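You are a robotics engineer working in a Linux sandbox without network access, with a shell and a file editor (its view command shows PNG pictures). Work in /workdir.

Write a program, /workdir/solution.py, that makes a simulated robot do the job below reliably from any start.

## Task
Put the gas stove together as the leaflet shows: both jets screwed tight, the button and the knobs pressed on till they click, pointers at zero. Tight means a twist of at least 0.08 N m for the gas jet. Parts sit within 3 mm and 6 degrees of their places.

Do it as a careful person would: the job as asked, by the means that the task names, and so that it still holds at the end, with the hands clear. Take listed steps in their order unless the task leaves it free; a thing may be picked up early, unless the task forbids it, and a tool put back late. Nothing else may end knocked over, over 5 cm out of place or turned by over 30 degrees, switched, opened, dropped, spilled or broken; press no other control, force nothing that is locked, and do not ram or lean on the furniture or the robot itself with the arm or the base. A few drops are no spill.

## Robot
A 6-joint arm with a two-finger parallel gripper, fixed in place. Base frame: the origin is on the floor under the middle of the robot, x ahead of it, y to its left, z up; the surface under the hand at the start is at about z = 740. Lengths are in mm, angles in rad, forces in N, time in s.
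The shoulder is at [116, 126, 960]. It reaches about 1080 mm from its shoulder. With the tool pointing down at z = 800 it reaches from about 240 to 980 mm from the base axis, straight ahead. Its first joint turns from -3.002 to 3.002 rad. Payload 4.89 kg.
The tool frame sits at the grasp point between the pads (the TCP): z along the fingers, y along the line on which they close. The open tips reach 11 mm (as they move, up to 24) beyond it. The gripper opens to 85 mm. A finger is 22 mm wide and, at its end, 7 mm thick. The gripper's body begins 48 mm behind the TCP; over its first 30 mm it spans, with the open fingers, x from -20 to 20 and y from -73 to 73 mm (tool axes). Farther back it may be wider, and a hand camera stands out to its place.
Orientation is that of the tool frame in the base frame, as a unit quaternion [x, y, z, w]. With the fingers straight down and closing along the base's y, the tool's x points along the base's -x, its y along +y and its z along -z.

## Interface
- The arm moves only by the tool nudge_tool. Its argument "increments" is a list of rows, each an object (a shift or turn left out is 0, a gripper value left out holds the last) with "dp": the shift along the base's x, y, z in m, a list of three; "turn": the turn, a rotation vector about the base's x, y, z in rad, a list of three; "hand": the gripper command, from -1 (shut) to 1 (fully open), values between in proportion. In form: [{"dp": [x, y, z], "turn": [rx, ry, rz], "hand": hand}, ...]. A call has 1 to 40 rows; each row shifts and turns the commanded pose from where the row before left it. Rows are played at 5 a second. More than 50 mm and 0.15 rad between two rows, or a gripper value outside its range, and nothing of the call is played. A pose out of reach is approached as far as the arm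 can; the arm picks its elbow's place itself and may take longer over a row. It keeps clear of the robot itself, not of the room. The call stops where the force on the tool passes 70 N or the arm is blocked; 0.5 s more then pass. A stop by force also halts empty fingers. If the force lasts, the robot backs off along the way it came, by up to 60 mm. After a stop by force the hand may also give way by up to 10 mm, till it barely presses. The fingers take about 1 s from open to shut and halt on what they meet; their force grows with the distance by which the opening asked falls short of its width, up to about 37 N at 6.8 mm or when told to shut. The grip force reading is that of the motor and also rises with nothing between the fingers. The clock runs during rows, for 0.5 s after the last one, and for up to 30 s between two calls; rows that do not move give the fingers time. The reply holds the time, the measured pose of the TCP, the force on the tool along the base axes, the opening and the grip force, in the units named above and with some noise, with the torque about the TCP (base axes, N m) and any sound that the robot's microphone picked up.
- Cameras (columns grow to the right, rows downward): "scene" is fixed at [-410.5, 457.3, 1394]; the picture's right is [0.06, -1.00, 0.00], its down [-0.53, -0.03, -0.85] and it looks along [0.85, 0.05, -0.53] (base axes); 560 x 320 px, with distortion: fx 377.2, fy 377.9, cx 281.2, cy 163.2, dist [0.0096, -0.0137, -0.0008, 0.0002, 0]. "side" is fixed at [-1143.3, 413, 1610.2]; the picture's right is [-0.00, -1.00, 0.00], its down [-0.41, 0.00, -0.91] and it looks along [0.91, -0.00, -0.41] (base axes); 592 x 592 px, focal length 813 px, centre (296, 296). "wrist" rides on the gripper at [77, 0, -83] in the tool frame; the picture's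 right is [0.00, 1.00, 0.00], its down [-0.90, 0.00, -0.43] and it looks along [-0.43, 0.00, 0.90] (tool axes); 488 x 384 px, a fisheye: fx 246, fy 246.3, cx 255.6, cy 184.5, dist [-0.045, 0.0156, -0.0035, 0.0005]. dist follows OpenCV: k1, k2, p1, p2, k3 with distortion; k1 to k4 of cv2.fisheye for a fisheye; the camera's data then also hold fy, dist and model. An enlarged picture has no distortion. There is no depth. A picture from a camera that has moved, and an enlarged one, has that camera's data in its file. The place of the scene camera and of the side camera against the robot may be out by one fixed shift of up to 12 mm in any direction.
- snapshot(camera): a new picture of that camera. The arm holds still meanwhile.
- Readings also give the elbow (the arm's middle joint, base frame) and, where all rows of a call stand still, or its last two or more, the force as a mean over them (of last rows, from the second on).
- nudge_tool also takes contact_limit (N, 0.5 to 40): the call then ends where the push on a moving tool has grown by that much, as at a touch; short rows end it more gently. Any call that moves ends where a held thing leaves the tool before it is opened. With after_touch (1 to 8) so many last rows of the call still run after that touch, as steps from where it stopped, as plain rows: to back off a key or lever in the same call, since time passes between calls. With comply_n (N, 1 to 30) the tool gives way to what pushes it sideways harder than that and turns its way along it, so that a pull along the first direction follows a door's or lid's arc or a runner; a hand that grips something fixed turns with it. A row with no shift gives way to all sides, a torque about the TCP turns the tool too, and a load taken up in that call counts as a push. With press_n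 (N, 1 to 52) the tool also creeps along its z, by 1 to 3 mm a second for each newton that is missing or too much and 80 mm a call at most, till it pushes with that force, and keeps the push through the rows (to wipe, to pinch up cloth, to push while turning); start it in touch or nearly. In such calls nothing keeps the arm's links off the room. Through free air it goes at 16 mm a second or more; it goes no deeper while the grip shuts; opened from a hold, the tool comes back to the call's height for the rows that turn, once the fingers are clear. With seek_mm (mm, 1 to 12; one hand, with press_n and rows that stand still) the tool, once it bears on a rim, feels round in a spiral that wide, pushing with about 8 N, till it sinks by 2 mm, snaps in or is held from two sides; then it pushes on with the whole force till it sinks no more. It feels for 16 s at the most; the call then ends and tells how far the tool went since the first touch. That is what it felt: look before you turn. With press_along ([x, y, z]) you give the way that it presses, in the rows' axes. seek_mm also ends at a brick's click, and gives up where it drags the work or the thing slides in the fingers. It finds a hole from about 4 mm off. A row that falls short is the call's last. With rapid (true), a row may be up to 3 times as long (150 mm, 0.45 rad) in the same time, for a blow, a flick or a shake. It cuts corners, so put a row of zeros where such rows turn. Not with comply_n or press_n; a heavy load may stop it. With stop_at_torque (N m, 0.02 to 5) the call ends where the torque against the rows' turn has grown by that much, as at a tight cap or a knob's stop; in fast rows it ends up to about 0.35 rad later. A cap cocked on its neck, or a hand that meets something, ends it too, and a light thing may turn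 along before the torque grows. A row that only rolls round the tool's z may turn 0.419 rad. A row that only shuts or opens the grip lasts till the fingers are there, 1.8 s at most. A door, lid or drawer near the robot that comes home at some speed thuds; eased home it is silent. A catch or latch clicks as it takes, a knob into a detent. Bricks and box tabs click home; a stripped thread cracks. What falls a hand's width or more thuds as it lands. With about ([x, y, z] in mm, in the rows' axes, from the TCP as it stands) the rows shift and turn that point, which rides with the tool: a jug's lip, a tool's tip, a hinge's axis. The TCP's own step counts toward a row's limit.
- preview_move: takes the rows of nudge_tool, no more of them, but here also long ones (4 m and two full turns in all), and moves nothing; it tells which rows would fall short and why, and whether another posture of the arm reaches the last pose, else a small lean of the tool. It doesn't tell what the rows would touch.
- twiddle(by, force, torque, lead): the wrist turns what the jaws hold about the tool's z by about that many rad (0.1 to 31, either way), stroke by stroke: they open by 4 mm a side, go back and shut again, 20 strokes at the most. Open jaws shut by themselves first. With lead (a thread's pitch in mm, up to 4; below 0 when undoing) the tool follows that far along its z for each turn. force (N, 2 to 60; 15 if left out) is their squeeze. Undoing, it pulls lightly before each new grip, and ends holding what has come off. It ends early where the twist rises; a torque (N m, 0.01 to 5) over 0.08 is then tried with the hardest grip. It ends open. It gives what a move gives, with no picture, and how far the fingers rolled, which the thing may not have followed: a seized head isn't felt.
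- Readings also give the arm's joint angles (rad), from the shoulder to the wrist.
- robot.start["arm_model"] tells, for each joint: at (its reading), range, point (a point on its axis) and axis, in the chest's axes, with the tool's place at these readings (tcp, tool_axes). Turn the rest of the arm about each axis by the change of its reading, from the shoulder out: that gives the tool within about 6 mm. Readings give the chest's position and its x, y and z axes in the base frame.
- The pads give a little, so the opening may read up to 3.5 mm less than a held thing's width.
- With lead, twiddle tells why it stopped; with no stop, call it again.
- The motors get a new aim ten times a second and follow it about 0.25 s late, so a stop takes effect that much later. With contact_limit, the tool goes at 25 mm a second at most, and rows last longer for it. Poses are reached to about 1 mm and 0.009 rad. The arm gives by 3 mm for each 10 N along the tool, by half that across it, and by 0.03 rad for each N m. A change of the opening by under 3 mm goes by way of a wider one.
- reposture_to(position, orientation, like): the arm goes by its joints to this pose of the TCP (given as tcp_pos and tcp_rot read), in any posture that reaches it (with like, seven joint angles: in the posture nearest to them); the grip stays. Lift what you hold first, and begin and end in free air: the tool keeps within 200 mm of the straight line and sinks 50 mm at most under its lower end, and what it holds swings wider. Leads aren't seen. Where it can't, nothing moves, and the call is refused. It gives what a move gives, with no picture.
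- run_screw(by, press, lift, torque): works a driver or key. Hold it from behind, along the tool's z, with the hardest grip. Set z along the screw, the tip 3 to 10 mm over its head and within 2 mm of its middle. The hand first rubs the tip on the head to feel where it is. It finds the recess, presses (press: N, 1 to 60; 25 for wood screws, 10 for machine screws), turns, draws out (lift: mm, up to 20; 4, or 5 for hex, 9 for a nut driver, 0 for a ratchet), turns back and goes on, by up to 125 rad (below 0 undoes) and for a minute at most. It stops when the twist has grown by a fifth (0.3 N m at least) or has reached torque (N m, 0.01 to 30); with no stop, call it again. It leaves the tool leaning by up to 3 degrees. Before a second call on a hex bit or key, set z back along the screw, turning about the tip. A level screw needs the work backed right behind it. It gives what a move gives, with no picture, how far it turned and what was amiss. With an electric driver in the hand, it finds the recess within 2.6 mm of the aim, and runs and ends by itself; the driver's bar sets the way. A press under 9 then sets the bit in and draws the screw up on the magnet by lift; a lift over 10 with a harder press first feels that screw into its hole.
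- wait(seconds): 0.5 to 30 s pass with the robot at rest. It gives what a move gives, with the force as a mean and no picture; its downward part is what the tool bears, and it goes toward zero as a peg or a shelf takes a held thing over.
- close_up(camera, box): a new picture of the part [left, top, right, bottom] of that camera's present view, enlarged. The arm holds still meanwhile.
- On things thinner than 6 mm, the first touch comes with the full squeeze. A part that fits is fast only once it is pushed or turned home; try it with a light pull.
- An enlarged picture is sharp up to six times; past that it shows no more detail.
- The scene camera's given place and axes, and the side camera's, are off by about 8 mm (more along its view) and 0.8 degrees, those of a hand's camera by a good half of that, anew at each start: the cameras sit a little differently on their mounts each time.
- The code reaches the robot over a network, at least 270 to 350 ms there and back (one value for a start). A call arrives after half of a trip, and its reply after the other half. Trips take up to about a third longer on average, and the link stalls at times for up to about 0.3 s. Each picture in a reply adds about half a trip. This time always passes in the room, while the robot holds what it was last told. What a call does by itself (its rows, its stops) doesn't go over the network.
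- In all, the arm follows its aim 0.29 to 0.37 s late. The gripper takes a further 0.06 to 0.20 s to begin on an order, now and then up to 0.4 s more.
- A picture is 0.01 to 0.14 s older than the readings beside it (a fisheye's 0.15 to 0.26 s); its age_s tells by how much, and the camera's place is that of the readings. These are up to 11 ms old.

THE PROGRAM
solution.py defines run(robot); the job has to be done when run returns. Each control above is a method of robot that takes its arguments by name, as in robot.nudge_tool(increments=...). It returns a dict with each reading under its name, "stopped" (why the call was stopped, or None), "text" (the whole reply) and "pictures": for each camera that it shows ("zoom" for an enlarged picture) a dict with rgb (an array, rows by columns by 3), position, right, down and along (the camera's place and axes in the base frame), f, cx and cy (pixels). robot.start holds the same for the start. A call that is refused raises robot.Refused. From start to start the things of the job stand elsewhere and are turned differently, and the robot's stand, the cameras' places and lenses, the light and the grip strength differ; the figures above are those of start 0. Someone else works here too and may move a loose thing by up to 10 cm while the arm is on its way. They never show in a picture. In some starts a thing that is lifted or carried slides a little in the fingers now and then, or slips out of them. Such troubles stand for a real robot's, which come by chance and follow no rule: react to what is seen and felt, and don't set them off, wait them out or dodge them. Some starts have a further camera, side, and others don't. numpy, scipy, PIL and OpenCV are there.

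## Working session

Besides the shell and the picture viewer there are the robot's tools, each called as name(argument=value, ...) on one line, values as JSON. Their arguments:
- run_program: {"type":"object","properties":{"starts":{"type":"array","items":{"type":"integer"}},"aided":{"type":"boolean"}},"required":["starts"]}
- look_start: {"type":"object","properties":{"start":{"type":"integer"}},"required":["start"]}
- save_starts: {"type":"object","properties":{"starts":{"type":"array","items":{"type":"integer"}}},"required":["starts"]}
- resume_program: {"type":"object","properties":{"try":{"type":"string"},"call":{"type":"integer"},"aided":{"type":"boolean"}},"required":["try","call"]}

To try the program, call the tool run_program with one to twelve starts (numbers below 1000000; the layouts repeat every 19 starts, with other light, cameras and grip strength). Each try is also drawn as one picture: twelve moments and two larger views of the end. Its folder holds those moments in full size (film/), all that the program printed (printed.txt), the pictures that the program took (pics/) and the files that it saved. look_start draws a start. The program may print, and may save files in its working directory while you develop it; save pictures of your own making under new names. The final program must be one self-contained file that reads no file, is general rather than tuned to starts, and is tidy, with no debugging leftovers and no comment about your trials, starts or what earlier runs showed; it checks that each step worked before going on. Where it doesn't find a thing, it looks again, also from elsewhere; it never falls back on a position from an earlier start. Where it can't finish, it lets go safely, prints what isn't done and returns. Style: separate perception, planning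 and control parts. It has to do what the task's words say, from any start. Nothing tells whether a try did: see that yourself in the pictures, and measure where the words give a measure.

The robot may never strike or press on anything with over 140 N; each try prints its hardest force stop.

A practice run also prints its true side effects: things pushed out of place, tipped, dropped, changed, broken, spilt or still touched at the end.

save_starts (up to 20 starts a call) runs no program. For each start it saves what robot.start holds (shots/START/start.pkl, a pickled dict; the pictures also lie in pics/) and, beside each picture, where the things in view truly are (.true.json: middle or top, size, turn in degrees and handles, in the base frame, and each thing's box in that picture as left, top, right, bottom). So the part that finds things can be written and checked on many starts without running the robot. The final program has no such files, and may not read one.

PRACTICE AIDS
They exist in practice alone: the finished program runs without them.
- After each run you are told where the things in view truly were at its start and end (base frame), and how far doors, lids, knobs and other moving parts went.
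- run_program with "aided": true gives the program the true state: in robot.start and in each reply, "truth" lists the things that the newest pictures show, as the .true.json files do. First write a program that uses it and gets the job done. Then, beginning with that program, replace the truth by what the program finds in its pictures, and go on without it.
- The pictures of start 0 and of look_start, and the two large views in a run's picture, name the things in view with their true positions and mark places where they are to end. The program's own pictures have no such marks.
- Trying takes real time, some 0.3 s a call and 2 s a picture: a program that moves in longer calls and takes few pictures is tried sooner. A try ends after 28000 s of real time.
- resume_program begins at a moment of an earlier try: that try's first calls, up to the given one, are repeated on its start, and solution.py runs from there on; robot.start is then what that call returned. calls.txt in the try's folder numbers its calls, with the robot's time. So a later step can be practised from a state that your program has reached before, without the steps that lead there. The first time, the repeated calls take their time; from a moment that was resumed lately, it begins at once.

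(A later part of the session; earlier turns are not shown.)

```bash
cd /workdir; cat src/p5_plan.py
```

```text
# ======================================================================================
# Planning
# ======================================================================================

OPEN = 85
SPARE = 6           # gap between each open finger and the part
HOVER = 80          # height over a grip from which the part is looked at
ROLL_LIMIT = 2.95
CAMERA = np.array([77, 0, -83])     # the hand's camera in the tool's frame


def raised(pose, height):
    return shift(z=height) @ pose


def tip_reach(opening):
    """How far the fingertips stand beyond the TCP."""
    return np.interp(opening, [0, 16, 30, 44, 58, 70, 85], [24, 24.2, 23.6, 22, 19.4, 16.4, 11.1])


@lru_cache(maxsize=None)
def hand_balls(opening):
    """Balls (x, y, z, radius) that cover the hand in the tool's frame."""
    tip, half = tip_reach(opening), opening / 2
    finger = [(x, half + 6, tip - up, 7) for x in (-6, 6) for up in (7, 20)]
    finger += [(0, half + 17, tip - 45, 17), (0, half / 2 + 40, -55, 17), (0, half / 2 + 40, -82, 17),
               (0, 20, -70, 22)]
    body = [(0, 0, z, 41) for z in (-125, -175, -225, -265)] + [(-42, 0, -95, 20), (83, 0, -96, 21)]
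    return np.array(finger + [(x, -y, z, radius) for x, y, z, radius in finger] + body)


def finger_corners(width):
    """The corners of the fingertips, shut on that width and opened."""
    return np.array([(x, side * (width / 2 + out), tip_reach(width))
                     for x, side, out in product((-11, 11), (-1, 1), (0, 7 + SPARE))])


def part_balls(kind, pose):
    """Balls on the edges of a part at that pose."""
    points = apply(pose, SOLIDS[kind].shape[::3 if kind in BARS else 8, :3])
    return np.c_[points, np.zeros(len(points))]


def fouls(kind, held, width):
    """Whether the hand would meet the part elsewhere than between its pads."""
    x, y, z = apply(held, SOLIDS[kind].shape[:, :3]).T
    at_fingers = (abs(x) < 12) & (abs(y) > width / 2 + 2) & (abs(y) < width / 2 + SPARE + 10) & (z < tip_reach(width))
    return (at_fingers | ((abs(x) < 25) & (abs(y) < 75) & (z < -40))).any()


def is_at(kind, pose, home):
    """Whether a part at that pose sits in its home."""
    miss = inverse(home) @ pose
    return np.linalg.norm(kind.middle(miss) - kind.height / 2 * UP) < 2.8 and tilt_of(miss) < 0.09


def grip_on(kind, yaw, along, across, lean):
    """The tool's pose in a part's frame."""
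    tips = max(kind.tips, kind.floor + 11 * abs(np.sin(lean)))
    return turn(z=yaw) @ shift(along, across, tips) @ turn(x=-kind.cant * np.sign(across)) \
        @ DOWN @ turn(y=lean) @ shift(z=-tip_reach(kind.width))


def aimed(place, target, yaw, ahead=0.15):
    """The tool's pose with the camera at place that has target a little ahead of the fingers' direction."""
    sight = turn(z=yaw)[:3, :3] @ [np.sin(ahead), 0, -np.cos(ahead)]
    wanted = unit(target - place)
    tilt = unit(np.cross(sight, wanted)) * np.arccos(np.clip(sight @ wanted, -1, 1))
    return shift(*place) @ turn(*tilt) @ turn(z=yaw) @ DOWN @ shift(*-CAMERA)


# spare: reach left over; room: how much farther the upper arm may lean back before it nears the robot's body;
# swing and roll: the first and the last joint; balls cover the wrist.
Posture = namedtuple("Posture", "spare room swing roll balls")
Grasp = namedtuple("Grasp", "tool width")


class Reach:
    """The arm's kinematics, with the elbow up."""

    def __init__(self, start):
        model = start["arm_model"]
        points, axes = np.array(model["point"]) + start["chest position"], np.array(model["axis"])
        tcp = np.array(model["tcp"]) + start["chest position"]

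        def off_axis(point, joint):
            return np.linalg.norm(np.cross(point - points[joint], axes[joint]))

        self.base = points[0]
        self.upper, self.lower = off_axis(points[3], 1), off_axis(points[4], 3)
        self.hand = off_axis(tcp, 5)
        wrist = tcp - self.hand * axes[6]
        self.aside, self.link = (wrist - self.base) @ axes[1], off_axis(wrist, 4)

    def solve(self, tool):
        along, ahead = tool[:3, 2], -tool[:3, 0]
        wrist = tool[:3, 3] - self.hand * along
        x, y, _ = wrist - self.base
        swing = np.arctan2(y, x) - np.arcsin(min(1, self.aside / np.hypot(x, y)))
        left = np.array([-np.sin(swing), np.cos(swing), 0])
        link = unit(np.cross(along, left))
        joint = wrist - self.link * link
        span = np.linalg.norm(joint - self.aside * left - self.base)
        bend = np.arccos(min(1, (self.upper ** 2 + span ** 2 - self.lower ** 2) / (2 * self.upper * span)))
        lean_back = np.arcsin((joint - self.base)[2] / span) + bend - np.pi / 2
        room = min(np.interp(swing, [0.15, 0.45, 1.2, 1.75, 2.1], [0.5, 0.24, 0.22, 0.09, -0.06]) - lean_back,
                   (np.hypot(x, y) - np.interp(wrist[2], [1060, 1160], [285, 225])) / 400)
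        return Posture(spare=self.upper + self.lower - span, room=room,
                       swing=swing, roll=np.arctan2(np.cross(link, ahead) @ along, link @ ahead),
                       balls=np.c_[joint - np.outer([-15, 65, 145], left), [52, 48, 57]])

    def yaw_for(self, point, roll):
        """The yaw of the tool that puts its last joint at roll over that point."""
        return self.solve(shift(*point) @ DOWN).swing - roll

    def within(self, tool, spare=20):
        """The pose, moved towards or away from the base until the arm can hold it."""
        out = unit((tool[:3, 3] - self.base) * [1, 1, 0])
        for _ in range(60):
            posture = self.solve(tool)
            if posture.spare >= spare and posture.room >= 0:
                break
            tool = shift(*out * (5 if posture.room < 0 else -5)) @ tool
        return tool

    def between(self, start, goal):
        """A function from 0..1 to the poses on the way, and the way's length and angle."""
        yaws = [yaw_of(pose @ DOWN) for pose in (start, goal)]
        leans = [rotvec(pose @ DOWN @ turn(z=-yaw)) for pose, yaw in zip((start, goal), yaws)]
        first, last = self.solve(start), self.solve(goal)
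        spin = wrap(last.swing - first.swing) - (last.roll - first.roll)
        spin += wrap(yaws[1] - yaws[0] - spin)
        way, tilt = goal[:3, 3] - start[:3, 3], leans[1] - leans[0]

        def pose(share):
            return shift(*start[:3, 3] + share * way) @ turn(*leans[0] + share * tilt) \
                @ turn(z=yaws[0] + share * spin) @ DOWN
        return pose, np.linalg.norm(way), abs(spin) + np.linalg.norm(tilt)


def block(pose, half, radius, height):
    """An obstacle: an upright box with round corners whose top is that high over the pose."""
    return np.r_[pose[:2, 3], yaw_of(pose), half, radius, pose[2, 3] + height]


def part_blocks(part):
    if part.upright:
        return [block(part.pose, (part.kind.half_length, 0), part.kind.radius, part.kind.height)]
    return [block(shift(*ball[:3]), (0, 0), 4, 0) for ball in part_balls(part.kind, part.pose)]


def hollow_dish_blocks(pose):
    rim = [block(pose @ turn(z=np.pi * k / 8) @ shift(52.5), (2.5, 10), 0, DISH.height) for k in range(16)]
    return rim + [block(pose, (0, 0), DISH.radius, 3)]


def distances(blocks, points):
    """From each point to the nearest block."""
    x, y, yaw, half_x, half_y, radius, top = np.array(blocks).T
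    dx, dy = points[..., :1] - x, points[..., 1:2] - y
    along = abs(dx * np.cos(yaw) + dy * np.sin(yaw)) - half_x
    across = abs(dy * np.cos(yaw) - dx * np.sin(yaw)) - half_y
    beside = np.hypot(np.maximum(along, 0), np.maximum(across, 0)) - radius
    beside += np.minimum(np.maximum(along, across), 0)
    above = points[..., 2:] - top
    outside = np.hypot(np.maximum(beside, 0), np.maximum(above, 0))
    return (outside + np.minimum(np.maximum(beside, above), 0)).min(-1)


def cheapest(choices, further_cost):
    """Of costs and choices, the choice that is cheapest with its further cost; None if there is none."""
    least, best = np.inf, None
    for cost, choice in sorted(choices, key=lambda entry: entry[0])[:40]:
        if cost < least:
            cost += further_cost(choice)
            least, best = (cost, choice) if cost < least else (least, best)
    return best


@dataclass
class World:
    """What is known of the scene, and the choices that depend on it."""
    reach: Reach
    table: np.ndarray = None        # on the table under the stove, x away from the robot
    stove: np.ndarray = None
    leaflet: tuple = None
    rims: list = field(default_factory=list)
    racks: list = field(default_factory=list)
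    loose: list = field(default_factory=list)
    seated: list = field(default_factory=list)      # kinds and places on the stove
    failed: list = field(default_factory=list)      # grasps that did not work in the present step

    def home(self, kind, place):
        return self.stove @ place @ shift(z=kind.seat)

    def note_racks(self):
        racks = [block(part.pose, (95, 30), 0, 22) for part in self.loose if part.kind in BARS]
        self.racks = racks + [old for old in self.racks if all(np.hypot(*(old - new)[:2]) > 15 for new in racks)]

    def stove_block(self):
        return block(self.stove @ STOVE_MIDDLE, STOVE_HALF, 0, 0)

    def leaflet_blocks(self):
        if self.leaflet is None:
            return []
        frame, half, run = self.leaflet
        return [block(frame @ shift(y=run * height + 40), (half, 40), 0, height + 10) for height in range(0, 310, 20)]

    def blocks(self, but=None, without=None):
        """All obstacles, leaving out those whose middle is under the pose but, and the part without."""
        blocks = [one for part in self.loose if part is not without for one in part_blocks(part)]
        for kind, place in self.seated:
            home = self.home(kind, place)
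            blocks += hollow_dish_blocks(home) if kind is DISH else part_blocks(Part(kind, home))
        blocks += [block(self.stove @ at, (9.3, 6.3), 0, 12) for at in SOCKETS]
        blocks += [block(self.stove @ at, (0, 0), 11, 24) for at in (LEFT, RIGHT)]
        blocks += [block(self.stove @ at, (0, 0), 7, 16) for at in SPINDLES]
        blocks = [one for one in blocks if but is None or np.linalg.norm(one[:2] - but[:2, 3]) > 6]
        blocks += [block(self.table, (2000, 2000), 0, 0), self.stove_block()]
        return blocks + self.racks + self.leaflet_blocks()

    def inside_rims(self, points, rims=slice(None)):
        return np.min([limit - points @ normal for normal, limit in self.rims[rims]] + [0 * points[..., 0] + 999], 0)

    def is_free(self, points):
        """Whether a loose part could stand at those points of the table."""
        free = (distances([self.stove_block()], points) > 4) & (self.inside_rims(points) > -20)
        if self.leaflet is not None:
            across, behind, _ = np.moveaxis(apply(inverse(self.leaflet[0]), points), -1, 0)
            free &= (behind < -4) | (abs(across) > self.leaflet[1] + 0.25 * behind)
        return free

    def is_vacant(self, points):
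        return distances(self.blocks(), points) > 0

    def cover(self, level, kind):
        """The obstacles over that level that hide a part of that kind, or might be taken for it."""
        return [one for one in self.blocks() if one[-1] > level[2, 3] + 1
                and not (SOLIDS[kind].colour == "dark" and any(one is rack for rack in self.racks))]

    def odd_spots(self, views, kind, first, first_views):
        """Marks and places where a part of that kind may have fallen since the world first was seen."""
        table = Plan(self.table @ shift(-50, 0, 8), (430, 700), 2)
        stove = Plan(self.stove @ STOVE_MIDDLE @ shift(z=8), STOVE_HALF - 4, 2)
        return [spot for plan, level in ((table, self.table), (stove, self.stove))
                for spot in find_odd_spots((views, self.cover(level, kind)), (first_views, first.cover(level, kind)),
                                           plan, self.inside_rims(plan.points()) > 3, kind)]

    def resting_places(self, kind, spot, reach):
        """Places near the spot where the middle of a fallen part could lie."""
        grain = grain_of(kind)
        around = lattice(reach, grain, *np.eye(3)[:2])
        around = around[np.linalg.norm(around, axis=1) <= reach] + spot * [1, 1, 0]
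        blocks = [one for one in self.blocks() if distances([one], np.r_[spot[:2], 0]) < reach + kind.size]
        levels = self.table[2, 3] + np.arange(3, STOVE_HEIGHT + 110, grain)
        places = np.vstack([around + level * UP for level in levels])
        gaps = distances(blocks, places)
        places = places[(gaps < kind.size / 2 + 2) & (gaps > (-30 if kind in BARS else 0))]
        others = [*self.loose, *(Part(one, self.home(one, place)) for one, place in self.seated)]
        for other in others:
            if other.kind in BARS:
                places = places[np.linalg.norm(places - other.middle, axis=1) > 15]
        return places

    def landings(self, part, last):
        """Poses near which a part may have come down that was last held at that pose."""
        homes = [self.home(part.kind, place) for place in (LEFT, RIGHT)]
        near = [pose for pose in (part.pose, *homes) if np.linalg.norm((pose - last)[:2, 3]) < 150]
        return [last, *sorted(near, key=lambda pose: np.linalg.norm((pose - last)[:2, 3]))]

    def levelled(self, part):
        """The pose of a part that seems to stand upright, without its small errors."""
        x, y, z = part.middle - part.kind.height / 2 * UP
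        z = next((level[2, 3] for level in (self.table, self.stove) if abs(level[2, 3] - z) < 2.5), z)
        return shift(x, y, z) @ turn(z=yaw_of(part.pose))

    def over(self, kind, home, held):
        """The tool's pose that holds a part over its home; a bar to one side, so that its foot shows clearly."""
        aside = 16 * np.sign(home[:3, 1] @ (self.table - home)[:3, 3]) if kind in BARS else 0
        return self.reach.within(home @ shift(0, aside, kind.lead + 30) @ inverse(held), 0)

    def balls(self, tool, opening, load=None):
        balls = hand_balls(opening) if load is None else np.r_[hand_balls(opening), load]
        return np.r_[np.c_[apply(tool, balls[:, :3]), balls[:, 3]], self.reach.solve(tool).balls]

    def overhang(self, balls):
        """How near each ball comes to what may stand beyond the table's two ends."""
        return self.inside_rims(balls[:, :3], slice(0, 3, 2)) - balls[:, 3]

    def cost(self, tool, opening, blocks, lift):
        """How awkward it is to work at that pose and to rise by lift from it."""
        low, high = self.reach.solve(tool), self.reach.solve(raised(tool, lift))
        spare, roll = min(low.spare, high.spare), low.roll
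        if spare < 8 or high.room < 0 or abs(roll) > ROLL_LIMIT:
            return np.inf
        balls = self.balls(tool, opening)
        gaps = np.r_[distances(blocks, balls[:, :3]) - balls[:, 3], self.overhang(balls).min()]
        margins = np.r_[np.where(balls[:, 3] < 10, 8, 18), 18]
        return (np.maximum(0, margins - gaps) ** 2).sum() + 3 * max(0, 20 - spare) + roll ** 2

    def seating(self, kind, held, home, stances=None, roll=None):
        """The cost and the turn about its axis with which the held part best goes to its home."""
        from_above = tilt_of(inverse(held) @ DOWN) < 0.5
        blocks, stances = self.blocks(but=home if from_above else None), stances or kind.stances
        choices = []
        for yaw in 2 * np.pi * np.arange(stances) / stances:
            tool = home @ turn(z=yaw) @ inverse(held)
            cost = self.cost(tool, kind.width + 2 * SPARE, blocks, kind.lead + 40)
            if roll is not None:
                cost += 30 * (self.reach.solve(tool).roll - roll) ** 2
            choices.append((cost, yaw))
        return min(choices)

    def hidden(self, point, radius, camera, blocks):
        """Whether something stands between a camera and what lies within radius of the point."""
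        shares = np.linspace(0.1, 0.6, 6)
        return any(distances(blocks, point + np.outer(shares, camera - point)) < radius * (1 - shares))

    def lookout(self, target, distance, towards, tool):
        """A pose of the tool from which the camera sees the target from about that direction."""
        blocks, roll = self.blocks(but=shift(*target)), self.reach.solve(tool).roll
        sides = [slope * outward(np.array(k * np.pi / 6)) + UP for slope in (0.3, 0.6, 0.9) for k in range(12)]
        choices = []
        for side, twist in product([towards, UP, *sides], np.arange(-2.4, 2.5, 0.8)):
            place = target + distance * unit(side)
            pose = aimed(place, target, self.reach.yaw_for(place, twist), 0.25)
            cost = self.cost(pose, OPEN, blocks, 0) + 200 * np.linalg.norm(unit(side) - unit(towards))
            cost += 60 * self.hidden(target, 8, place, blocks) + 30 * tilt_of(pose @ DOWN) + 4 * abs(twist - roll)
            choices.append((cost, pose))
        return self.reach.within(min(choices, key=lambda choice: choice[0])[1], 8)

    def grasp(self, part, home, tool):
        """The best grasp on a part that stands upright, or None if it is out of reach."""
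        kind, blocks = part.kind, self.blocks(but=part.pose)
        roll, top = self.reach.solve(tool).roll, apply(part.pose, kind.height * UP)
        choices = []
        for (yaw, along, across), lean in product(kind.grips, np.arange(-6, 7) * 0.08):
            pose = part.pose @ grip_on(kind, yaw, along, across, lean)
            cost = self.cost(pose, kind.width + 2 * SPARE, blocks, 115 if kind in BARS else HOVER)
            if cost < np.inf:
                cost += (1500 if kind is JET else 400) * abs(lean) + abs(along) / 2 + 25 * (along > 0)
                cost += 60 * self.hidden(top, kind.radius, apply(raised(pose, HOVER), CAMERA), blocks)
                cost += self.dislike(pose)
                choices.append((cost + 2 * abs(self.reach.solve(pose).roll - roll), pose))
        return cheapest([(cost, Grasp(pose, kind.width)) for cost, pose in choices],
                        lambda grasp: self.seating(kind, inverse(grasp.tool) @ part.pose, home)[0])

    def rescue(self, part, home):
        """The best grasp on a fallen part: one that takes a bar to its home, or stands another part up."""
        kind, blocks = part.kind, self.blocks(without=part)
        offsets = np.array(list(product(np.arange(-9, 9.1, 1.5), [0], np.arange(1, 7))))
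        bites = np.minimum(11 - abs(offsets[:, 0]), offsets[:, 2]) - 0.1 * abs(offsets[:, 0])
        choices = []
        for (frame, width), lean in product(SOLIDS[kind].holds, np.arange(-7, 8) * 0.15):
            hold = part.pose @ frame
            if abs(hold[2, 1]) > 0.7:
                continue
            hold[:3, 0] = unit(np.cross(UP, hold[:3, 1]))
            hold[:3, 2] = np.cross(hold[:3, 0], hold[:3, 1])
            pose = hold @ turn(y=lean) @ shift(z=-tip_reach(width))
            gaps = distances(blocks, apply(pose, finger_corners(width) + offsets[:, None])).min(1)
            worth = bites - 3 * np.maximum(0, 1 - gaps)
            pose = pose @ shift(*offsets[worth.argmax()])
            held = inverse(pose) @ part.pose
            if not fouls(kind, held, width):
                last_lean = tilt_of(inverse(held) @ DOWN)
                cost = self.cost(pose, width + 2 * SPARE, blocks, 60) + 12 * (6 - worth.max()) ** 2
                cost += 80 * (tilt_of(pose @ DOWN) + last_lean) + 300 * max(0, last_lean - 0.8)
                choices.append((cost + self.dislike(pose), Grasp(pose, width)))

        def afterwards(grasp):
            held = inverse(grasp.tool) @ part.pose
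            return (self.seating(kind, held, home) if kind in BARS else self.standing(kind, held, grasp.width))[0]
        return cheapest(choices, afterwards)

    def dislike(self, tool):
        return 150 * sum(np.linalg.norm(rotvec(inverse(tool) @ old)) < 0.7 for old in self.failed)

    def standing(self, kind, held, width):
        """The cost and the tool's pose with which the held part is set on the table as upright as can be."""
        spot, blocks, grip = self.free_spot(kind), self.blocks(), inverse(held)
        lean, axis = tilt_of(grip @ DOWN), unit(np.cross(grip[:3, 2], -UP))
        choices = []
        for limit in {min(lean, limit) for limit in (0.6, 0.75, 0.9, 1.05)}:
            attitude = turn(*(lean - limit) * axis)
            part_low = apply(attitude, SOLIDS[kind].shape[:, :3])[:, 2].min()
            fall = max(0, part_low - apply(attitude @ grip, finger_corners(width))[:, 2].min())
            for yaw in np.arange(12) * np.pi / 6:
                tool = spot @ turn(z=yaw) @ shift(z=fall - part_low) @ attitude @ grip
                choices.append((self.cost(tool, width + 2 * SPARE, blocks, 50) + 500 * (lean - limit) + 10 * fall, tool))
        return min(choices, key=lambda choice: choice[0])

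    def free_spot(self, kind):
        """A roomy place on the table, in easy reach."""
        points = apply(self.table, lattice(400, 20, *np.eye(3)[:2]))
        blocks = [one for one in self.blocks() if one[-1] > self.table[2, 3] + 1]
        room = np.minimum(distances(blocks, points), self.inside_rims(points) - 40)
        away = np.linalg.norm((points - self.reach.base)[:, :2], axis=1)
        return shift(*points[np.argmax(np.minimum(room, kind.radius + 70) - abs(away - 520) / 10)])

    def is_clear(self, tool, opening, load=None, margin=15):
        balls = self.balls(tool, opening, load)
        return (distances(self.blocks(), balls[:, :3]) - balls[:, 3]).min() > margin

    def route(self, start, goal, opening, load=None):
        """Waypoints that lead over all obstacles: up, across and down."""
        def poses(a, b):
            pose, length, angle = self.reach.between(a, b)
            return [pose(share) for share in np.linspace(0, 1, int(2 + length / 20 + angle / 0.15))]

        def overhang(tool):
            return min(0, self.overhang(self.balls(tool, opening, load)).min() - 10)

        def inwards(pose):
            return shift(*120 * unit((self.table - pose)[:3, 3] * [1, 1, 0])) @ pose

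        for level in max(start[2, 3], goal[2, 3]) + np.arange(0, 300, 15):
            way = [self.reach.within(raised(pose, level - pose[2, 3]), 8) for pose in (start, goal)]
            tightest = min(poses(*way), key=lambda pose: self.reach.solve(pose).room)
            if min(map(overhang, poses(*way))) < min(map(overhang, way)) - 3:
                way[1:1] = map(inwards, way)
            elif self.reach.solve(tightest).room < -0.02:
                way.insert(1, self.reach.within(tightest, 8))
            if all(self.is_clear(pose, opening, load) for a, b in zip(way, way[1:]) for pose in poses(a, b)):
                break
        return way + [goal]
```

```bash
cd /workdir; cat src/p6_ctrl.py
```

```text
# ======================================================================================
# Control
# ======================================================================================

TABLE_GUESS = 740
TRIES = 5
GIVE = 0.3          # mm that the arm gives along the tool for each N


class Setback(Exception):
    """A step did not work and may be tried again."""


class Arm:
    """Moves the arm. Rows build on the commanded pose, so that is kept as aim."""

    def __init__(self, robot):
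        self.robot, self.reach = robot, Reach(robot.start)
        self.sounds = []
        self.read(robot.start)
        self.aim, self.opening = self.pose, OPEN

    def read(self, reply):
        self.reply, self.width = reply, reply["width"]
        self.stop = reply.get("stopped") or ("out of reach" if "out of reach" in reply.get("text", "") else "")
        self.force = np.array(reply["wrist_force"], float)
        self.pose = shift(*reply["tcp_pos"])
        self.pose[:3, :3] = Rotation.from_quat(reply["tcp_rot"]).as_matrix()
        if reply.get("heard"):
            self.sounds.append(str(reply["heard"]))

    def has_heard_click(self):
        return any("snap" in sound or "click" in sound for sound in self.sounds)

    def play(self, poses, opening=None, **options):
        """Goes through the poses, one for each row. Tells whether all were played."""
        for first in range(0, len(poses), 40):
            batch = poses[first:first + 40]
            rows = [dict(dp=list((after - before)[:3, 3] / 1000), turn=list(rotvec(after @ inverse(before))))
                    for before, after in zip([self.aim, *batch], batch)]
            if opening is not None:
                self.opening = min(opening, OPEN)
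                rows[0]["hand"] = self.opening / (OPEN / 2) - 1
            self.read(self.robot.nudge_tool(increments=rows, **options))
            self.aim = self.pose if self.stop else batch[-1]
            if "left the tool" in self.stop:
                raise Setback("the part has slipped out of the fingers")
            if self.stop:
                return False
        return True

    def stretch(self, start, goal, step):
        """Poses from start to goal that set off and arrive gently."""
        pose, length, angle = self.reach.between(start, goal)
        count = int(np.ceil(max(length / step, angle / 0.14) - 1e-3))
        if count == 0:
            return []
        speeds = np.minimum(np.minimum(np.arange(count + 2), np.arange(count + 2)[::-1]) + 0.5, 2)
        return [pose(share) for share in np.cumsum(speeds) / speeds.sum()]

    def move(self, *goals, step=47, opening=None, settle=False):
        """Moves through free air."""
        poses = [pose for a, b in zip([self.aim, *goals], goals) for pose in self.stretch(a, b, step)]
        if not self.play(poses + [goals[-1]] * (3 if settle else 1), opening):
            raise Setback("a move ended early: " + self.stop)
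        if settle and np.linalg.norm((self.pose - self.aim)[:3, 3]) > 2:
            self.play([self.aim] * 2)

    def align(self):
        """Makes up for what the arm has missed of its aim. A part of each miss is chance, and is left."""
        goal = self.aim
        for allowed in (0.7, 1.3, 1.3):
            miss = inverse(goal) @ self.pose
            if np.linalg.norm(np.r_[miss[:3, 3], 80 * rotvec(miss)]) < allowed:
                return
            self.aim = self.reach.between(goal, self.pose)[0](0.7)
            self.play([goal] * 3)

    def feel(self, goal, limit, step):
        """Goes straight to the goal, or until something pushes back. Tells how much of the way is left."""
        pose, length, _ = self.reach.between(self.aim, goal)
        self.play([pose(share) for share in np.linspace(0, 1, 1 + int(np.ceil(length / step)))[1:]], contact_limit=limit)
        return np.linalg.norm((goal - self.aim)[:3, 3])

    def press(self, force, poses=None, **options):
        """Pushes straight down, standing still or while going through the poses."""
        self.play(poses or [self.aim] * 7, press_n=force, press_along=[0, 0, -1], **options)
        self.aim = raised(self.pose, -GIVE * max(0, self.force[2]))

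    def ease(self):
        """Takes the push off what the tool rests on."""
        if self.force[2] > 2:
            self.play([raised(self.aim, GIVE * (self.force[2] - 1))])

    def grip(self, opening):
        self.play([self.aim], opening)

    def twiddle(self, **options):
        self.read(self.robot.twiddle(**options))
        self.aim = self.pose


class Eye:
    """The hand's camera."""

    def __init__(self, robot, arm):
        self.robot, self.arm = robot, arm
        self.lens = robot.start["pictures"]["wrist"]
        self.mount = inverse(arm.pose) @ View(self.lens).pose
        self.error, self.bias = np.eye(4), np.zeros(3)

    def view(self, picture):
        return View(picture, self.error, self.bias)

    def whole(self):
        return self.view(self.robot.snapshot(camera="wrist")["pictures"]["wrist"])

    def close(self, point, size):
        """An enlarged picture of about size mm round that point."""
        lens = View(self.lens, inverse(View(self.lens).pose) @ self.arm.pose @ self.mount @ self.error)
        side = np.clip(lens.focal[0] * size / np.linalg.norm(point - lens.place), 82, 260)
        corner = np.clip(lens.project(point) - side / 2, 0, lens.size - side)
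        box = [int(value) for value in (*corner, *corner + side)]
        return self.view(self.robot.close_up(camera="wrist", box=box)["pictures"]["zoom"])
```

```bash
cd /workdir; cat src/p7_job.py
```

```text
class Job:
    """Finds the stove and its parts and does the leaflet's steps one after the other."""

    def __init__(self, robot):
        self.robot = robot
        self.arm = Arm(robot)
        self.eye = Eye(robot, self.arm)
        self.world = World(self.arm.reach)
        self.specks = None      # of the enamel, in the stove's frame
        self.first = None       # the world as it was first seen, and the views of it
        self.stale = False      # the stove seems to have moved
        self.fallen = False     # some part has fallen
        self.part = None        # the part in the hand, with the pose that it was taken from
        self.held = None        # its pose in the tool's frame
        self.width = None       # its width between the pads

    def travel(self, goal):
        """Goes over all obstacles to the goal, with the part or else with open fingers."""
        if self.part is None:
            way, opening = self.world.route(self.arm.aim, goal, OPEN), OPEN
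        else:
            way, opening = self.world.route(self.arm.aim, goal, self.width, part_balls(self.part.kind, self.held)), None
        self.arm.move(*way, opening=opening, settle=True)

    # ------------------------------------------------------------ looking round

    def spot_the_stove(self):
        """The rough pose of the stove's middle, from the scene camera or else from a sweep of the hand."""
        plan = Plan(shift(z=TABLE_GUESS + STOVE_HEIGHT), (1100, 1100), 8)
        mark, middle = spot_stove(View(self.robot.start["pictures"]["scene"]), plan)
        high = raised(self.arm.aim, TABLE_GUESS + 360 - self.arm.aim[2, 3])
        self.arm.move(high, opening=OPEN, settle=True)
        for swing in (0, 0.5, -0.5, 1, -1, 1.5, -1.5):
            if mark > 0.4:
                return middle
            self.arm.move(*[turn(z=swing * share) @ high for share in (0.5, 1)], settle=True)
            views = self.eye.whole(), View(self.robot.snapshot(camera="scene")["pictures"]["scene"])
            mark, middle = max((spot_stove(view, plan) for view in views), key=lambda found: found[0])
        raise Setback("the stove is nowhere to be seen")

    def overview(self):
        """Pictures of the whole table from high above."""
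        table, views = self.world.table, []
        for near, side in ((1, -1), (1, 0), (1, 1), (0, 1), (0, 0), (0, -1)):
            target = apply(table, (150 - 350 * near, 390 * side, 0))
            place = apply(table, (30 - 270 * near, 190 * side, 440))
            for _ in range(3):
                tool = aimed(place, target, yaw_of(table))
                place = place + (self.arm.reach.within(tool, 30) - tool)[:3, 3]
            self.travel(self.arm.reach.within(aimed(place, target, yaw_of(table))))
            views += [self.eye.whole(), self.eye.close(target, 0.9 * np.linalg.norm(target - place))]
        return views

    def study_stove(self, middle):
        """Looks at the stove from many sides, to find the camera's true mount and the stove's pose."""
        pictures, tools = [], []
        for along, roll, lean_x, lean_y, distance in (
                (0, 0, -0.1, 0, 380), (-60, 0, -0.45, 0.2, 230), (60, 0, 0.1, -0.2, 230),
                (0, -1.1, 0.1, 0.3, 270), (-70, -2.2, -0.15, 0, 210), (60, -2.2, -0.45, -0.1, 300),
                (60, -0.7, -0.3, -0.35, 220), (0, 1.1, 0.1, -0.3, 320), (70, 2.2, -0.15, 0, 210),
                (-60, 1.6, -0.4, 0.3, 230)):
            target = apply(middle, (along, 0, 0))
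            yaw = self.arm.reach.yaw_for(target, roll)
            for upright in (1, 0.5, 0):
                place = target + distance * unit(apply(turn(z=yaw), (lean_x * upright, lean_y * upright, 1)))
                tool = aimed(place, target, yaw)
                posture = self.arm.reach.solve(tool)
                if posture.spare > 15 and posture.room > 0 and self.world.is_clear(tool, OPEN, margin=35):
                    self.travel(tool)
                    pictures.append(self.eye.close(target, max(190, distance * 0.85)).picture)
                    tools.append(self.arm.pose)
                    break
        self.eye.mount, self.eye.bias = fit_mount(pictures, tools)
        found = calibrate([View(picture, bias=self.eye.bias) for picture in pictures], middle)
        if found is None or found[2] > 0.5:
            raise Setback("the pictures of the stove don't agree")
        self.eye.error, specks, _ = found
        middle = raised(middle, specks[0, 2] - middle[2, 3])
        stove, quality = fit_stove([self.eye.view(picture) for picture in pictures], middle)
        if quality < 0.45:
            raise Setback("the stove's sockets are not where they should be")
        self.set_stove(stove)
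        self.specks = apply(inverse(stove), specks)

    def set_stove(self, stove):
        x, y, z = (stove @ STOVE_MIDDLE)[:3, 3]
        self.world.stove = stove
        self.world.table = shift(x, y, z - STOVE_HEIGHT) @ turn(z=np.arctan2(y, x))

    def prepare(self):
        world = self.world
        middle = self.spot_the_stove()
        self.set_stove(middle @ inverse(STOVE_MIDDLE))
        views = self.overview()
        plan = Plan(middle, (320, 320), 4)
        middle = max((spot_stove(view, plan) for view in views[2::6]), key=lambda found: found[0])[1]
        self.set_stove(middle @ inverse(STOVE_MIDDLE))
        world.leaflet = find_leaflet(views, world.table)
        self.study_stove(middle)
        views = [self.eye.view(view.picture) for view in views]
        world.leaflet = find_leaflet(views, world.table) or world.leaflet
        world.rims = find_rims(views, world.table)
        self.take_stock(views)
        self.first = replace(world, loose=[replace(part) for part in world.loose], seated=[]), views

    def take_stock(self, views, lost=None):
        """Finds the parts that are still to go on, but for one of the kind lost."""
        world = self.world
        known, strays = ([part for part in world.loose if part.stray == stray] for stray in (False, True))
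        wanted = Counter(kind for kind, _ in STEPS[len(world.seated):]) - Counter([lost, *(part.kind for part in strays)])
        world.loose = list(strays)
        for part in find_parts(views, world.table, world.is_free, list(wanted.elements()), known):
            part.stray = self.fallen and part not in known
            if part in known or all(np.linalg.norm((part.middle - stray.middle)[:2]) > 20 for stray in strays):
                world.loose.append(part)
        world.note_racks()

    def look_at(self, target, size, towards=UP, distance=240):
        """An enlarged picture of the target from about that direction."""
        self.travel(self.world.lookout(target, distance, towards, self.arm.aim))
        return self.eye.close(target, size)

    def look_round(self, target, size):
        """Enlarged pictures of the target from three sides."""
        sides = outward(yaw_of(self.world.table) + np.pi + 2.1 * np.arange(3))
        return [self.look_at(target, size, UP + 0.7 * side, np.clip(1.4 * size, 220, 330)) for side in sides]

    def find_stove_again(self):
        middle = self.world.stove @ STOVE_MIDDLE
        for _ in range(3):
            view = self.look_at(middle[:3, 3], 300, distance=300)
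            for half in (0, np.pi):
                stove = follow_stove(view, middle @ turn(z=half) @ inverse(STOVE_MIDDLE), self.specks, 24)
                if stove is not None:
                    self.stale = False
                    return self.set_stove(stove)
            middle = spot_stove(self.eye.whole(), Plan(middle, (320, 320), 4))[1]
        raise Setback("the stove cannot be made out")

    # ------------------------------------------------------------ finding a part

    def measure(self, part, home):
        """Measures a standing part from close by. Tells whether it is there, and puts its kind right."""
        kind, world = part.kind, self.world
        middle, size = apply(part.pose, (0, 0, kind.height * 0.6)), kind.span + 45
        if kind in BARS:
            across = part.pose[:3, 1] * np.sign(part.pose[:3, 1] @ (world.table - part.pose)[:3, 3])
            views = [self.look_at(middle, size, 0.6 * across + UP, 300)]
        else:
            self.travel(raised(self.plan_grasp(part, home).tool, HOVER))
            views = [self.eye.close(middle, size)]
        kinds = (JET, BUTTON) if kind in (JET, BUTTON) else (kind,)
        fits = {one: fit_standing(one, views, part.pose, 10) for one in kinds}
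        if max(quality for _, quality in fits.values()) < 0.62:
            views = [self.look_at(middle, size)] + (views if kind in BARS else [])
            fits = {one: fit_standing(one, views, part.pose, 10) for one in kinds}
        kind = max(fits, key=lambda one: fits[one][1])
        pose, quality = fits[kind]
        if quality < 0.55:
            return False
        part.kind = BARS[int(notch_on_top(views, pose) < 0)] if kind in BARS else kind
        part.pose, part.sure = pose, True
        return True

    def examine(self, part, reach=0):
        """Measures a part that may lie anyhow near its pose. Tells whether it is there."""
        kind, world = part.kind, self.world
        reach = max(reach, 15 + kind.size / 4)
        places = world.resting_places(kind, part.middle, reach)
        views = self.look_round(places.mean(0), kind.size + 2 * reach)
        part.pose, quality = fit_fallen(kind, views, places, part.pose, world.is_vacant)
        return quality > 0.5

    def inspect(self, part, home):
        """Measures a loose part afresh, and forgets it if it is not there. Tells whether it is."""
        world = self.world
        if part.stray:
            world.loose.remove(part)
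            if not self.examine(part):
                return False
            world.loose.append(part)
            if part.upright and part.kind not in BARS:
                part.pose = world.levelled(part)
                self.measure(part, home)
        elif not self.measure(part, home):
            world.loose.remove(part)
            return False
        return True

    def search(self, kind, hints):
        """Looks all over the table for a part that has got away; hints are poses that it may be near."""
        world, views = self.world, self.overview()
        self.take_stock(views, lost=kind)
        leads = [(mark, shift(*place), 0) for mark, place in world.odd_spots(views, kind, *self.first) if mark > 0.25]
        leads += [(0.5, hint, 55) for hint in hints]
        tried = []
        for _, pose, reach in sorted(leads, key=lambda lead: -lead[0])[:8]:
            part = Part(kind, pose, sure=True, stray=True)
            if all(np.linalg.norm((pose - other)[:2, 3]) > 15 for other in tried):
                tried.append(pose)
                if self.examine(part, reach):
                    return world.loose.append(part)

    def find(self, kind, home):
        """A loose part of that kind, freshly measured."""
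        world, doubts = self.world, []
        for look_again in (None, lambda: self.take_stock(self.overview()), lambda: self.search(kind, doubts)):
            if look_again:
                look_again()
            while choices := [part for part in world.loose if part.kind is kind] or \
                    [part for part in world.loose if part.kind is LOOKALIKE.get(kind) and not part.sure]:
                part = min(choices, key=lambda part: (not part.stray, np.linalg.norm((part.pose - home)[:2, 3])))
                doubts.append(part.pose)
                if not self.inspect(part, home):
                    print(f"the {kind.name} is not where it was seen")
                    break
                if part.kind is kind:
                    return part
        raise Setback(f"no {kind.name} is to be seen")

    # ------------------------------------------------------------ taking it

    def plan_grasp(self, part, home):
        grasp = self.world.grasp(part, home, self.arm.aim) if part.upright else self.world.rescue(part, home)
        if grasp is None:
            raise Setback(f"the {part.kind.name} is out of reach")
        return grasp

    def take(self, part, home):
        arm, world, kind = self.arm, self.world, part.kind
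        tool, self.width = self.plan_grasp(part, home)
        world.failed.append(tool)
        opening, above = self.width + 2 * SPARE, kind.height - kind.tips + 8
        before, hover = raised(tool, above), raised(tool, HOVER)
        if not part.upright:
            before = tool @ shift(z=-28)
            hover = raised(before, 45)
        arm.move(*world.route(arm.aim, hover, OPEN), before, opening=opening, settle=True)
        arm.align()
        if arm.feel(tool, 5, 4) > (3.5 if part.stray else 0.5):
            raise Setback(f"the fingers met something on their way to the {kind.name}")
        arm.ease()
        arm.grip(0)
        if not self.grips():
            arm.grip(opening)
            raise Setback(f"the fingers did not shut on the {kind.name}")
        miss = inverse(arm.pose) @ tool
        held = shift(miss[0, 3], 0, miss[2, 3]) @ turn(y=rotvec(miss)[1]) @ inverse(tool) @ part.pose
        out = part.pose[:3, 2] if tilt_of(part.pose) < 0.5 else UP
        if part.stray and arm.feel(shift(*10 * out) @ arm.aim, 14, 3) > 0.5:
            arm.move(tool)
            arm.grip(opening)
            raise Setback(f"the {kind.name} is stuck")
        world.loose.remove(part)
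        self.part, self.held = part, held
        arm.move(shift(*30 * out) @ arm.aim, step=12)

    def grips(self):
        return self.width - 4 < self.arm.width < self.width + 2.5

    def check_grip(self):
        if not self.grips():
            raise Setback(f"the {self.part.kind.name} has slipped in the fingers")

    def view_of_held(self):
        kind = self.part.kind
        return self.eye.close(kind.middle(self.arm.pose @ self.held), kind.span + 25)

    def check_hold(self):
        """Measures how the part lies in the fingers."""
        kind = self.part.kind
        self.check_grip()
        self.held, quality = fit_held(kind, self.view_of_held(), self.arm.pose, self.held)
        if quality < 0.4 and kind not in BARS:
            raise Setback(f"the {kind.name} lies askew in the fingers")

    def let_go(self):
        """Opens the fingers without a push on the part, and draws them back."""
        arm = self.arm
        arm.ease()
        arm.grip(self.width + 2 * SPARE)
        self.part = None
        arm.move(arm.aim @ shift(z=-35), step=10)

    def set_down(self):
        """Stands the held part on the table, or puts a bar back where it was."""
        arm, part = self.arm, self.part
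        if part.kind in BARS:
            tool = part.pose @ inverse(self.held)
        else:
            tool = self.world.standing(part.kind, self.held, self.width)[1]
        self.travel(raised(tool, 30))
        if part.kind in BARS and part.upright:
            self.insert(part.pose)
        else:
            arm.feel(raised(tool, -8), 3, 2.5)
        self.world.loose.append(Part(part.kind, arm.pose @ self.held, sure=True, stray=True))
        self.let_go()

    def fetch(self, kind, home):
        """Takes a part of that kind so that it can go home, first standing it up if it has fallen."""
        for _ in range(5):
            part = self.find(kind, home)
            self.take(part, home)
            if part.upright or kind in BARS:
                return
            self.set_down()
        raise Setback(f"the {kind.name} does not stand up")

    # ------------------------------------------------------------ putting it on

    def check_stove(self):
        """Makes sure that the stove has stayed in its place, or follows it."""
        for size, reach in ((200, 8), (280, 24)):
            view = self.eye.close(apply(self.arm.pose, (60, 0, 40)), size)
            stove = follow_stove(view, self.world.stove, self.specks, reach)
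            if stove is not None:
                return self.set_stove(stove)
        self.stale = True
        raise Setback("the stove is not where it was")

    def feet(self, home):
        """Where the two ends of the held part's underside are, in the frame of its home."""
        ends = np.outer((-1, 1), (self.part.kind.half_length, 0, 0))
        return apply(inverse(home) @ self.arm.pose @ self.held, ends)

    def height_over(self, home):
        return self.feet(home)[:, 2].max()

    def insert(self, home, pitch=0.0):
        """Lowers the held part into its home, pitched at first if asked, and lets it find its way in."""
        arm, kind = self.arm, self.part.kind

        def at(height, share=1.0):
            return home @ shift(z=height) @ turn(y=pitch * share) @ inverse(self.held)

        dip = kind.half_length * abs(pitch)
        top, low = kind.lead + 4 + dip, max(5, dip + 0.5)
        arm.move(at(top), step=20, settle=True)
        arm.align()
        arm.play([at(height) for height in np.arange(top - 1.5, low, -1.5)]
                 + [at(low * share, share) for share in np.linspace(1, 0, 6)] + [at(-1.2, 0), at(-2.5, 0)],
                 contact_limit=3)
        self.check_grip()
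        if self.height_over(home) > 1.2:
            arm.press(4, comply_n=1 if kind in BARS else 2)
        feet = self.feet(home)
        if np.ptp(feet[:, 2]) > 1.5 and feet[:, 2].min() < 2:
            pivot, slope = home @ shift(*min(feet, key=lambda foot: foot[2])), unit(feet[1] - feet[0])[2]
            arm.press(4, [pivot @ turn(y=slope * share) @ inverse(pivot) @ arm.aim for share in np.linspace(0, 1, 8)],
                      comply_n=1)

    def seat(self, home):
        """Puts a part that only rests in its place into it. Tells whether it went home."""
        kind, pitch = self.part.kind, 0.0
        if kind is UPPER_BAR:
            view = self.eye.close(apply(home, (0, 0, 60)), 190)
            pitch = fit_lean(view, home @ turn(z=np.pi / 2))[0] @ home[:3, 0] / 78
        self.insert(home, pitch)
        if self.height_over(home) > 1.5:
            self.arm.press(8, **(dict(comply_n=1) if kind in BARS else dict(seek_mm=3)))
        return self.height_over(home) < 2

    def click(self, home):
        """Presses a knob or the button onto its spindle. Tells whether it clicked."""
        arm = self.arm
        arm.sounds.clear()
        self.insert(home)
        for force in (12, 15, 22):
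            if arm.has_heard_click() or self.height_over(home) < -3:
                break
            arm.press(force, **(dict(seek_mm=3) if self.height_over(home) > 4 and force > 12 else dict(comply_n=3)))
        return arm.has_heard_click()

    def screw(self, home):
        """Starts the jet's thread without letting go, then turns it stroke by stroke. Tells whether it took."""
        arm = self.arm
        self.insert(home)
        if self.height_over(home) > 5.5:
            arm.press(6, seek_mm=2)
        if self.height_over(home) > 5.5:
            return False
        axis = shift(*(arm.pose @ self.held)[:3, 3])
        room = ROLL_LIMIT - arm.reach.solve(arm.pose).roll
        arm.press(4, [axis @ turn(z=-angle) @ inverse(axis) @ arm.aim for angle in np.arange(0.14, room, 0.14)])
        arm.ease()
        arm.grip(JET.width + 8)
        centred = home @ grip_on(JET, arm.reach.yaw_for(home[:3, 3], 0) - yaw_of(home), 0, 0, 0)
        arm.move(raised(centred, (arm.pose - centred)[2, 3]), settle=True)
        arm.align()
        for _ in range(4):
            arm.twiddle(by=31, force=20, torque=0.14, lead=1.0)
            if "torque asked" in arm.stop:
                return True
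        raise Setback("the gas jet does not get tight")

    def is_home(self, kind, home):
        """Looks whether the part sits in its home: from where the hand is, and in doubt from all round."""
        def shows(views, least):
            pose, quality = fit_seated(kind, views, home)
            return quality > least and is_at(kind, pose, home)

        middle = kind.middle(home)
        return (kind not in BARS and shows([self.eye.close(middle, kind.span + 40)], 0.65)) \
            or shows(self.look_round(middle, kind.size + 30), 0.5)

    def mount(self, kind, place):
        """Does one step of the leaflet."""
        arm, world = self.arm, self.world
        self.fetch(kind, world.home(kind, place))
        fasten = {JET: self.screw, KNOB: self.click, BUTTON: self.click}.get(kind, self.seat)
        for _ in range(2):
            yaw = world.seating(kind, self.held, world.home(kind, place), roll=-2.6 if kind is JET else None)[1]
            stance = place @ turn(z=yaw)
            self.travel(world.over(kind, world.home(kind, stance), self.held))
            self.check_stove()
            self.check_hold()
            if fasten(world.home(kind, stance)):
                break
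        else:
            raise Setback(f"the {kind.name} does not go home")
        self.let_go()
        home = world.home(kind, place)
        arm.move(arm.reach.within(raised(arm.aim, 45), 8), opening=OPEN, settle=True)
        world.seated.append((kind, place))
        if not self.is_home(kind, home):
            world.seated.pop()
            world.loose.append(Part(kind, home, sure=True, stray=True))
            raise Setback(f"the {kind.name} does not sit in its place")
        world.failed.clear()

    # ------------------------------------------------------------ the whole job

    def get_clear(self):
        """Rises after a setback, sets down what is still held, and gives the part that has fallen, if any."""
        arm = self.arm
        last = arm.pose
        arm.move(arm.reach.within(raised(arm.aim @ shift(z=-20), 35), 8), step=15)
        if self.part is not None and arm.opening == 0 and arm.width > 2.5:
            self.set_down()
        part, self.part = self.part, None
        return part, last

    def recover(self):
        part, last = self.get_clear()
        if self.stale:
            self.find_stove_again()
        if part is not None:
            self.fallen = True
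            self.search(part.kind, self.world.landings(part, last @ self.held))

    def persist(self, step, *arguments):
        """Tries a step until it works or keeps failing in the same way. Tells whether it worked."""
        setbacks = Counter()
        while max(setbacks.values(), default=0) < TRIES:
            try:
                if setbacks:
                    self.recover()
                step(*arguments)
                return True
            except (Setback, self.robot.Refused) as setback:
                print(setback)
                setbacks[str(setback)[:30]] += 1
        return False

    def withdraw(self):
        self.get_clear()
        self.arm.move(self.arm.reach.within(raised(self.arm.aim, max(0, TABLE_GUESS + 330 - self.arm.aim[2, 3]))))

    def run(self):
        if self.persist(self.prepare):
            for kind, place in STEPS:
                if not self.persist(self.mount, kind, place):
                    break
        self.persist(self.withdraw)
        missing = [kind.name for kind, _ in STEPS[len(self.world.seated):]]
        print("not done: " + ", ".join(missing) if missing else "the stove is put together")


def run(robot):
    Job(robot).run()
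```

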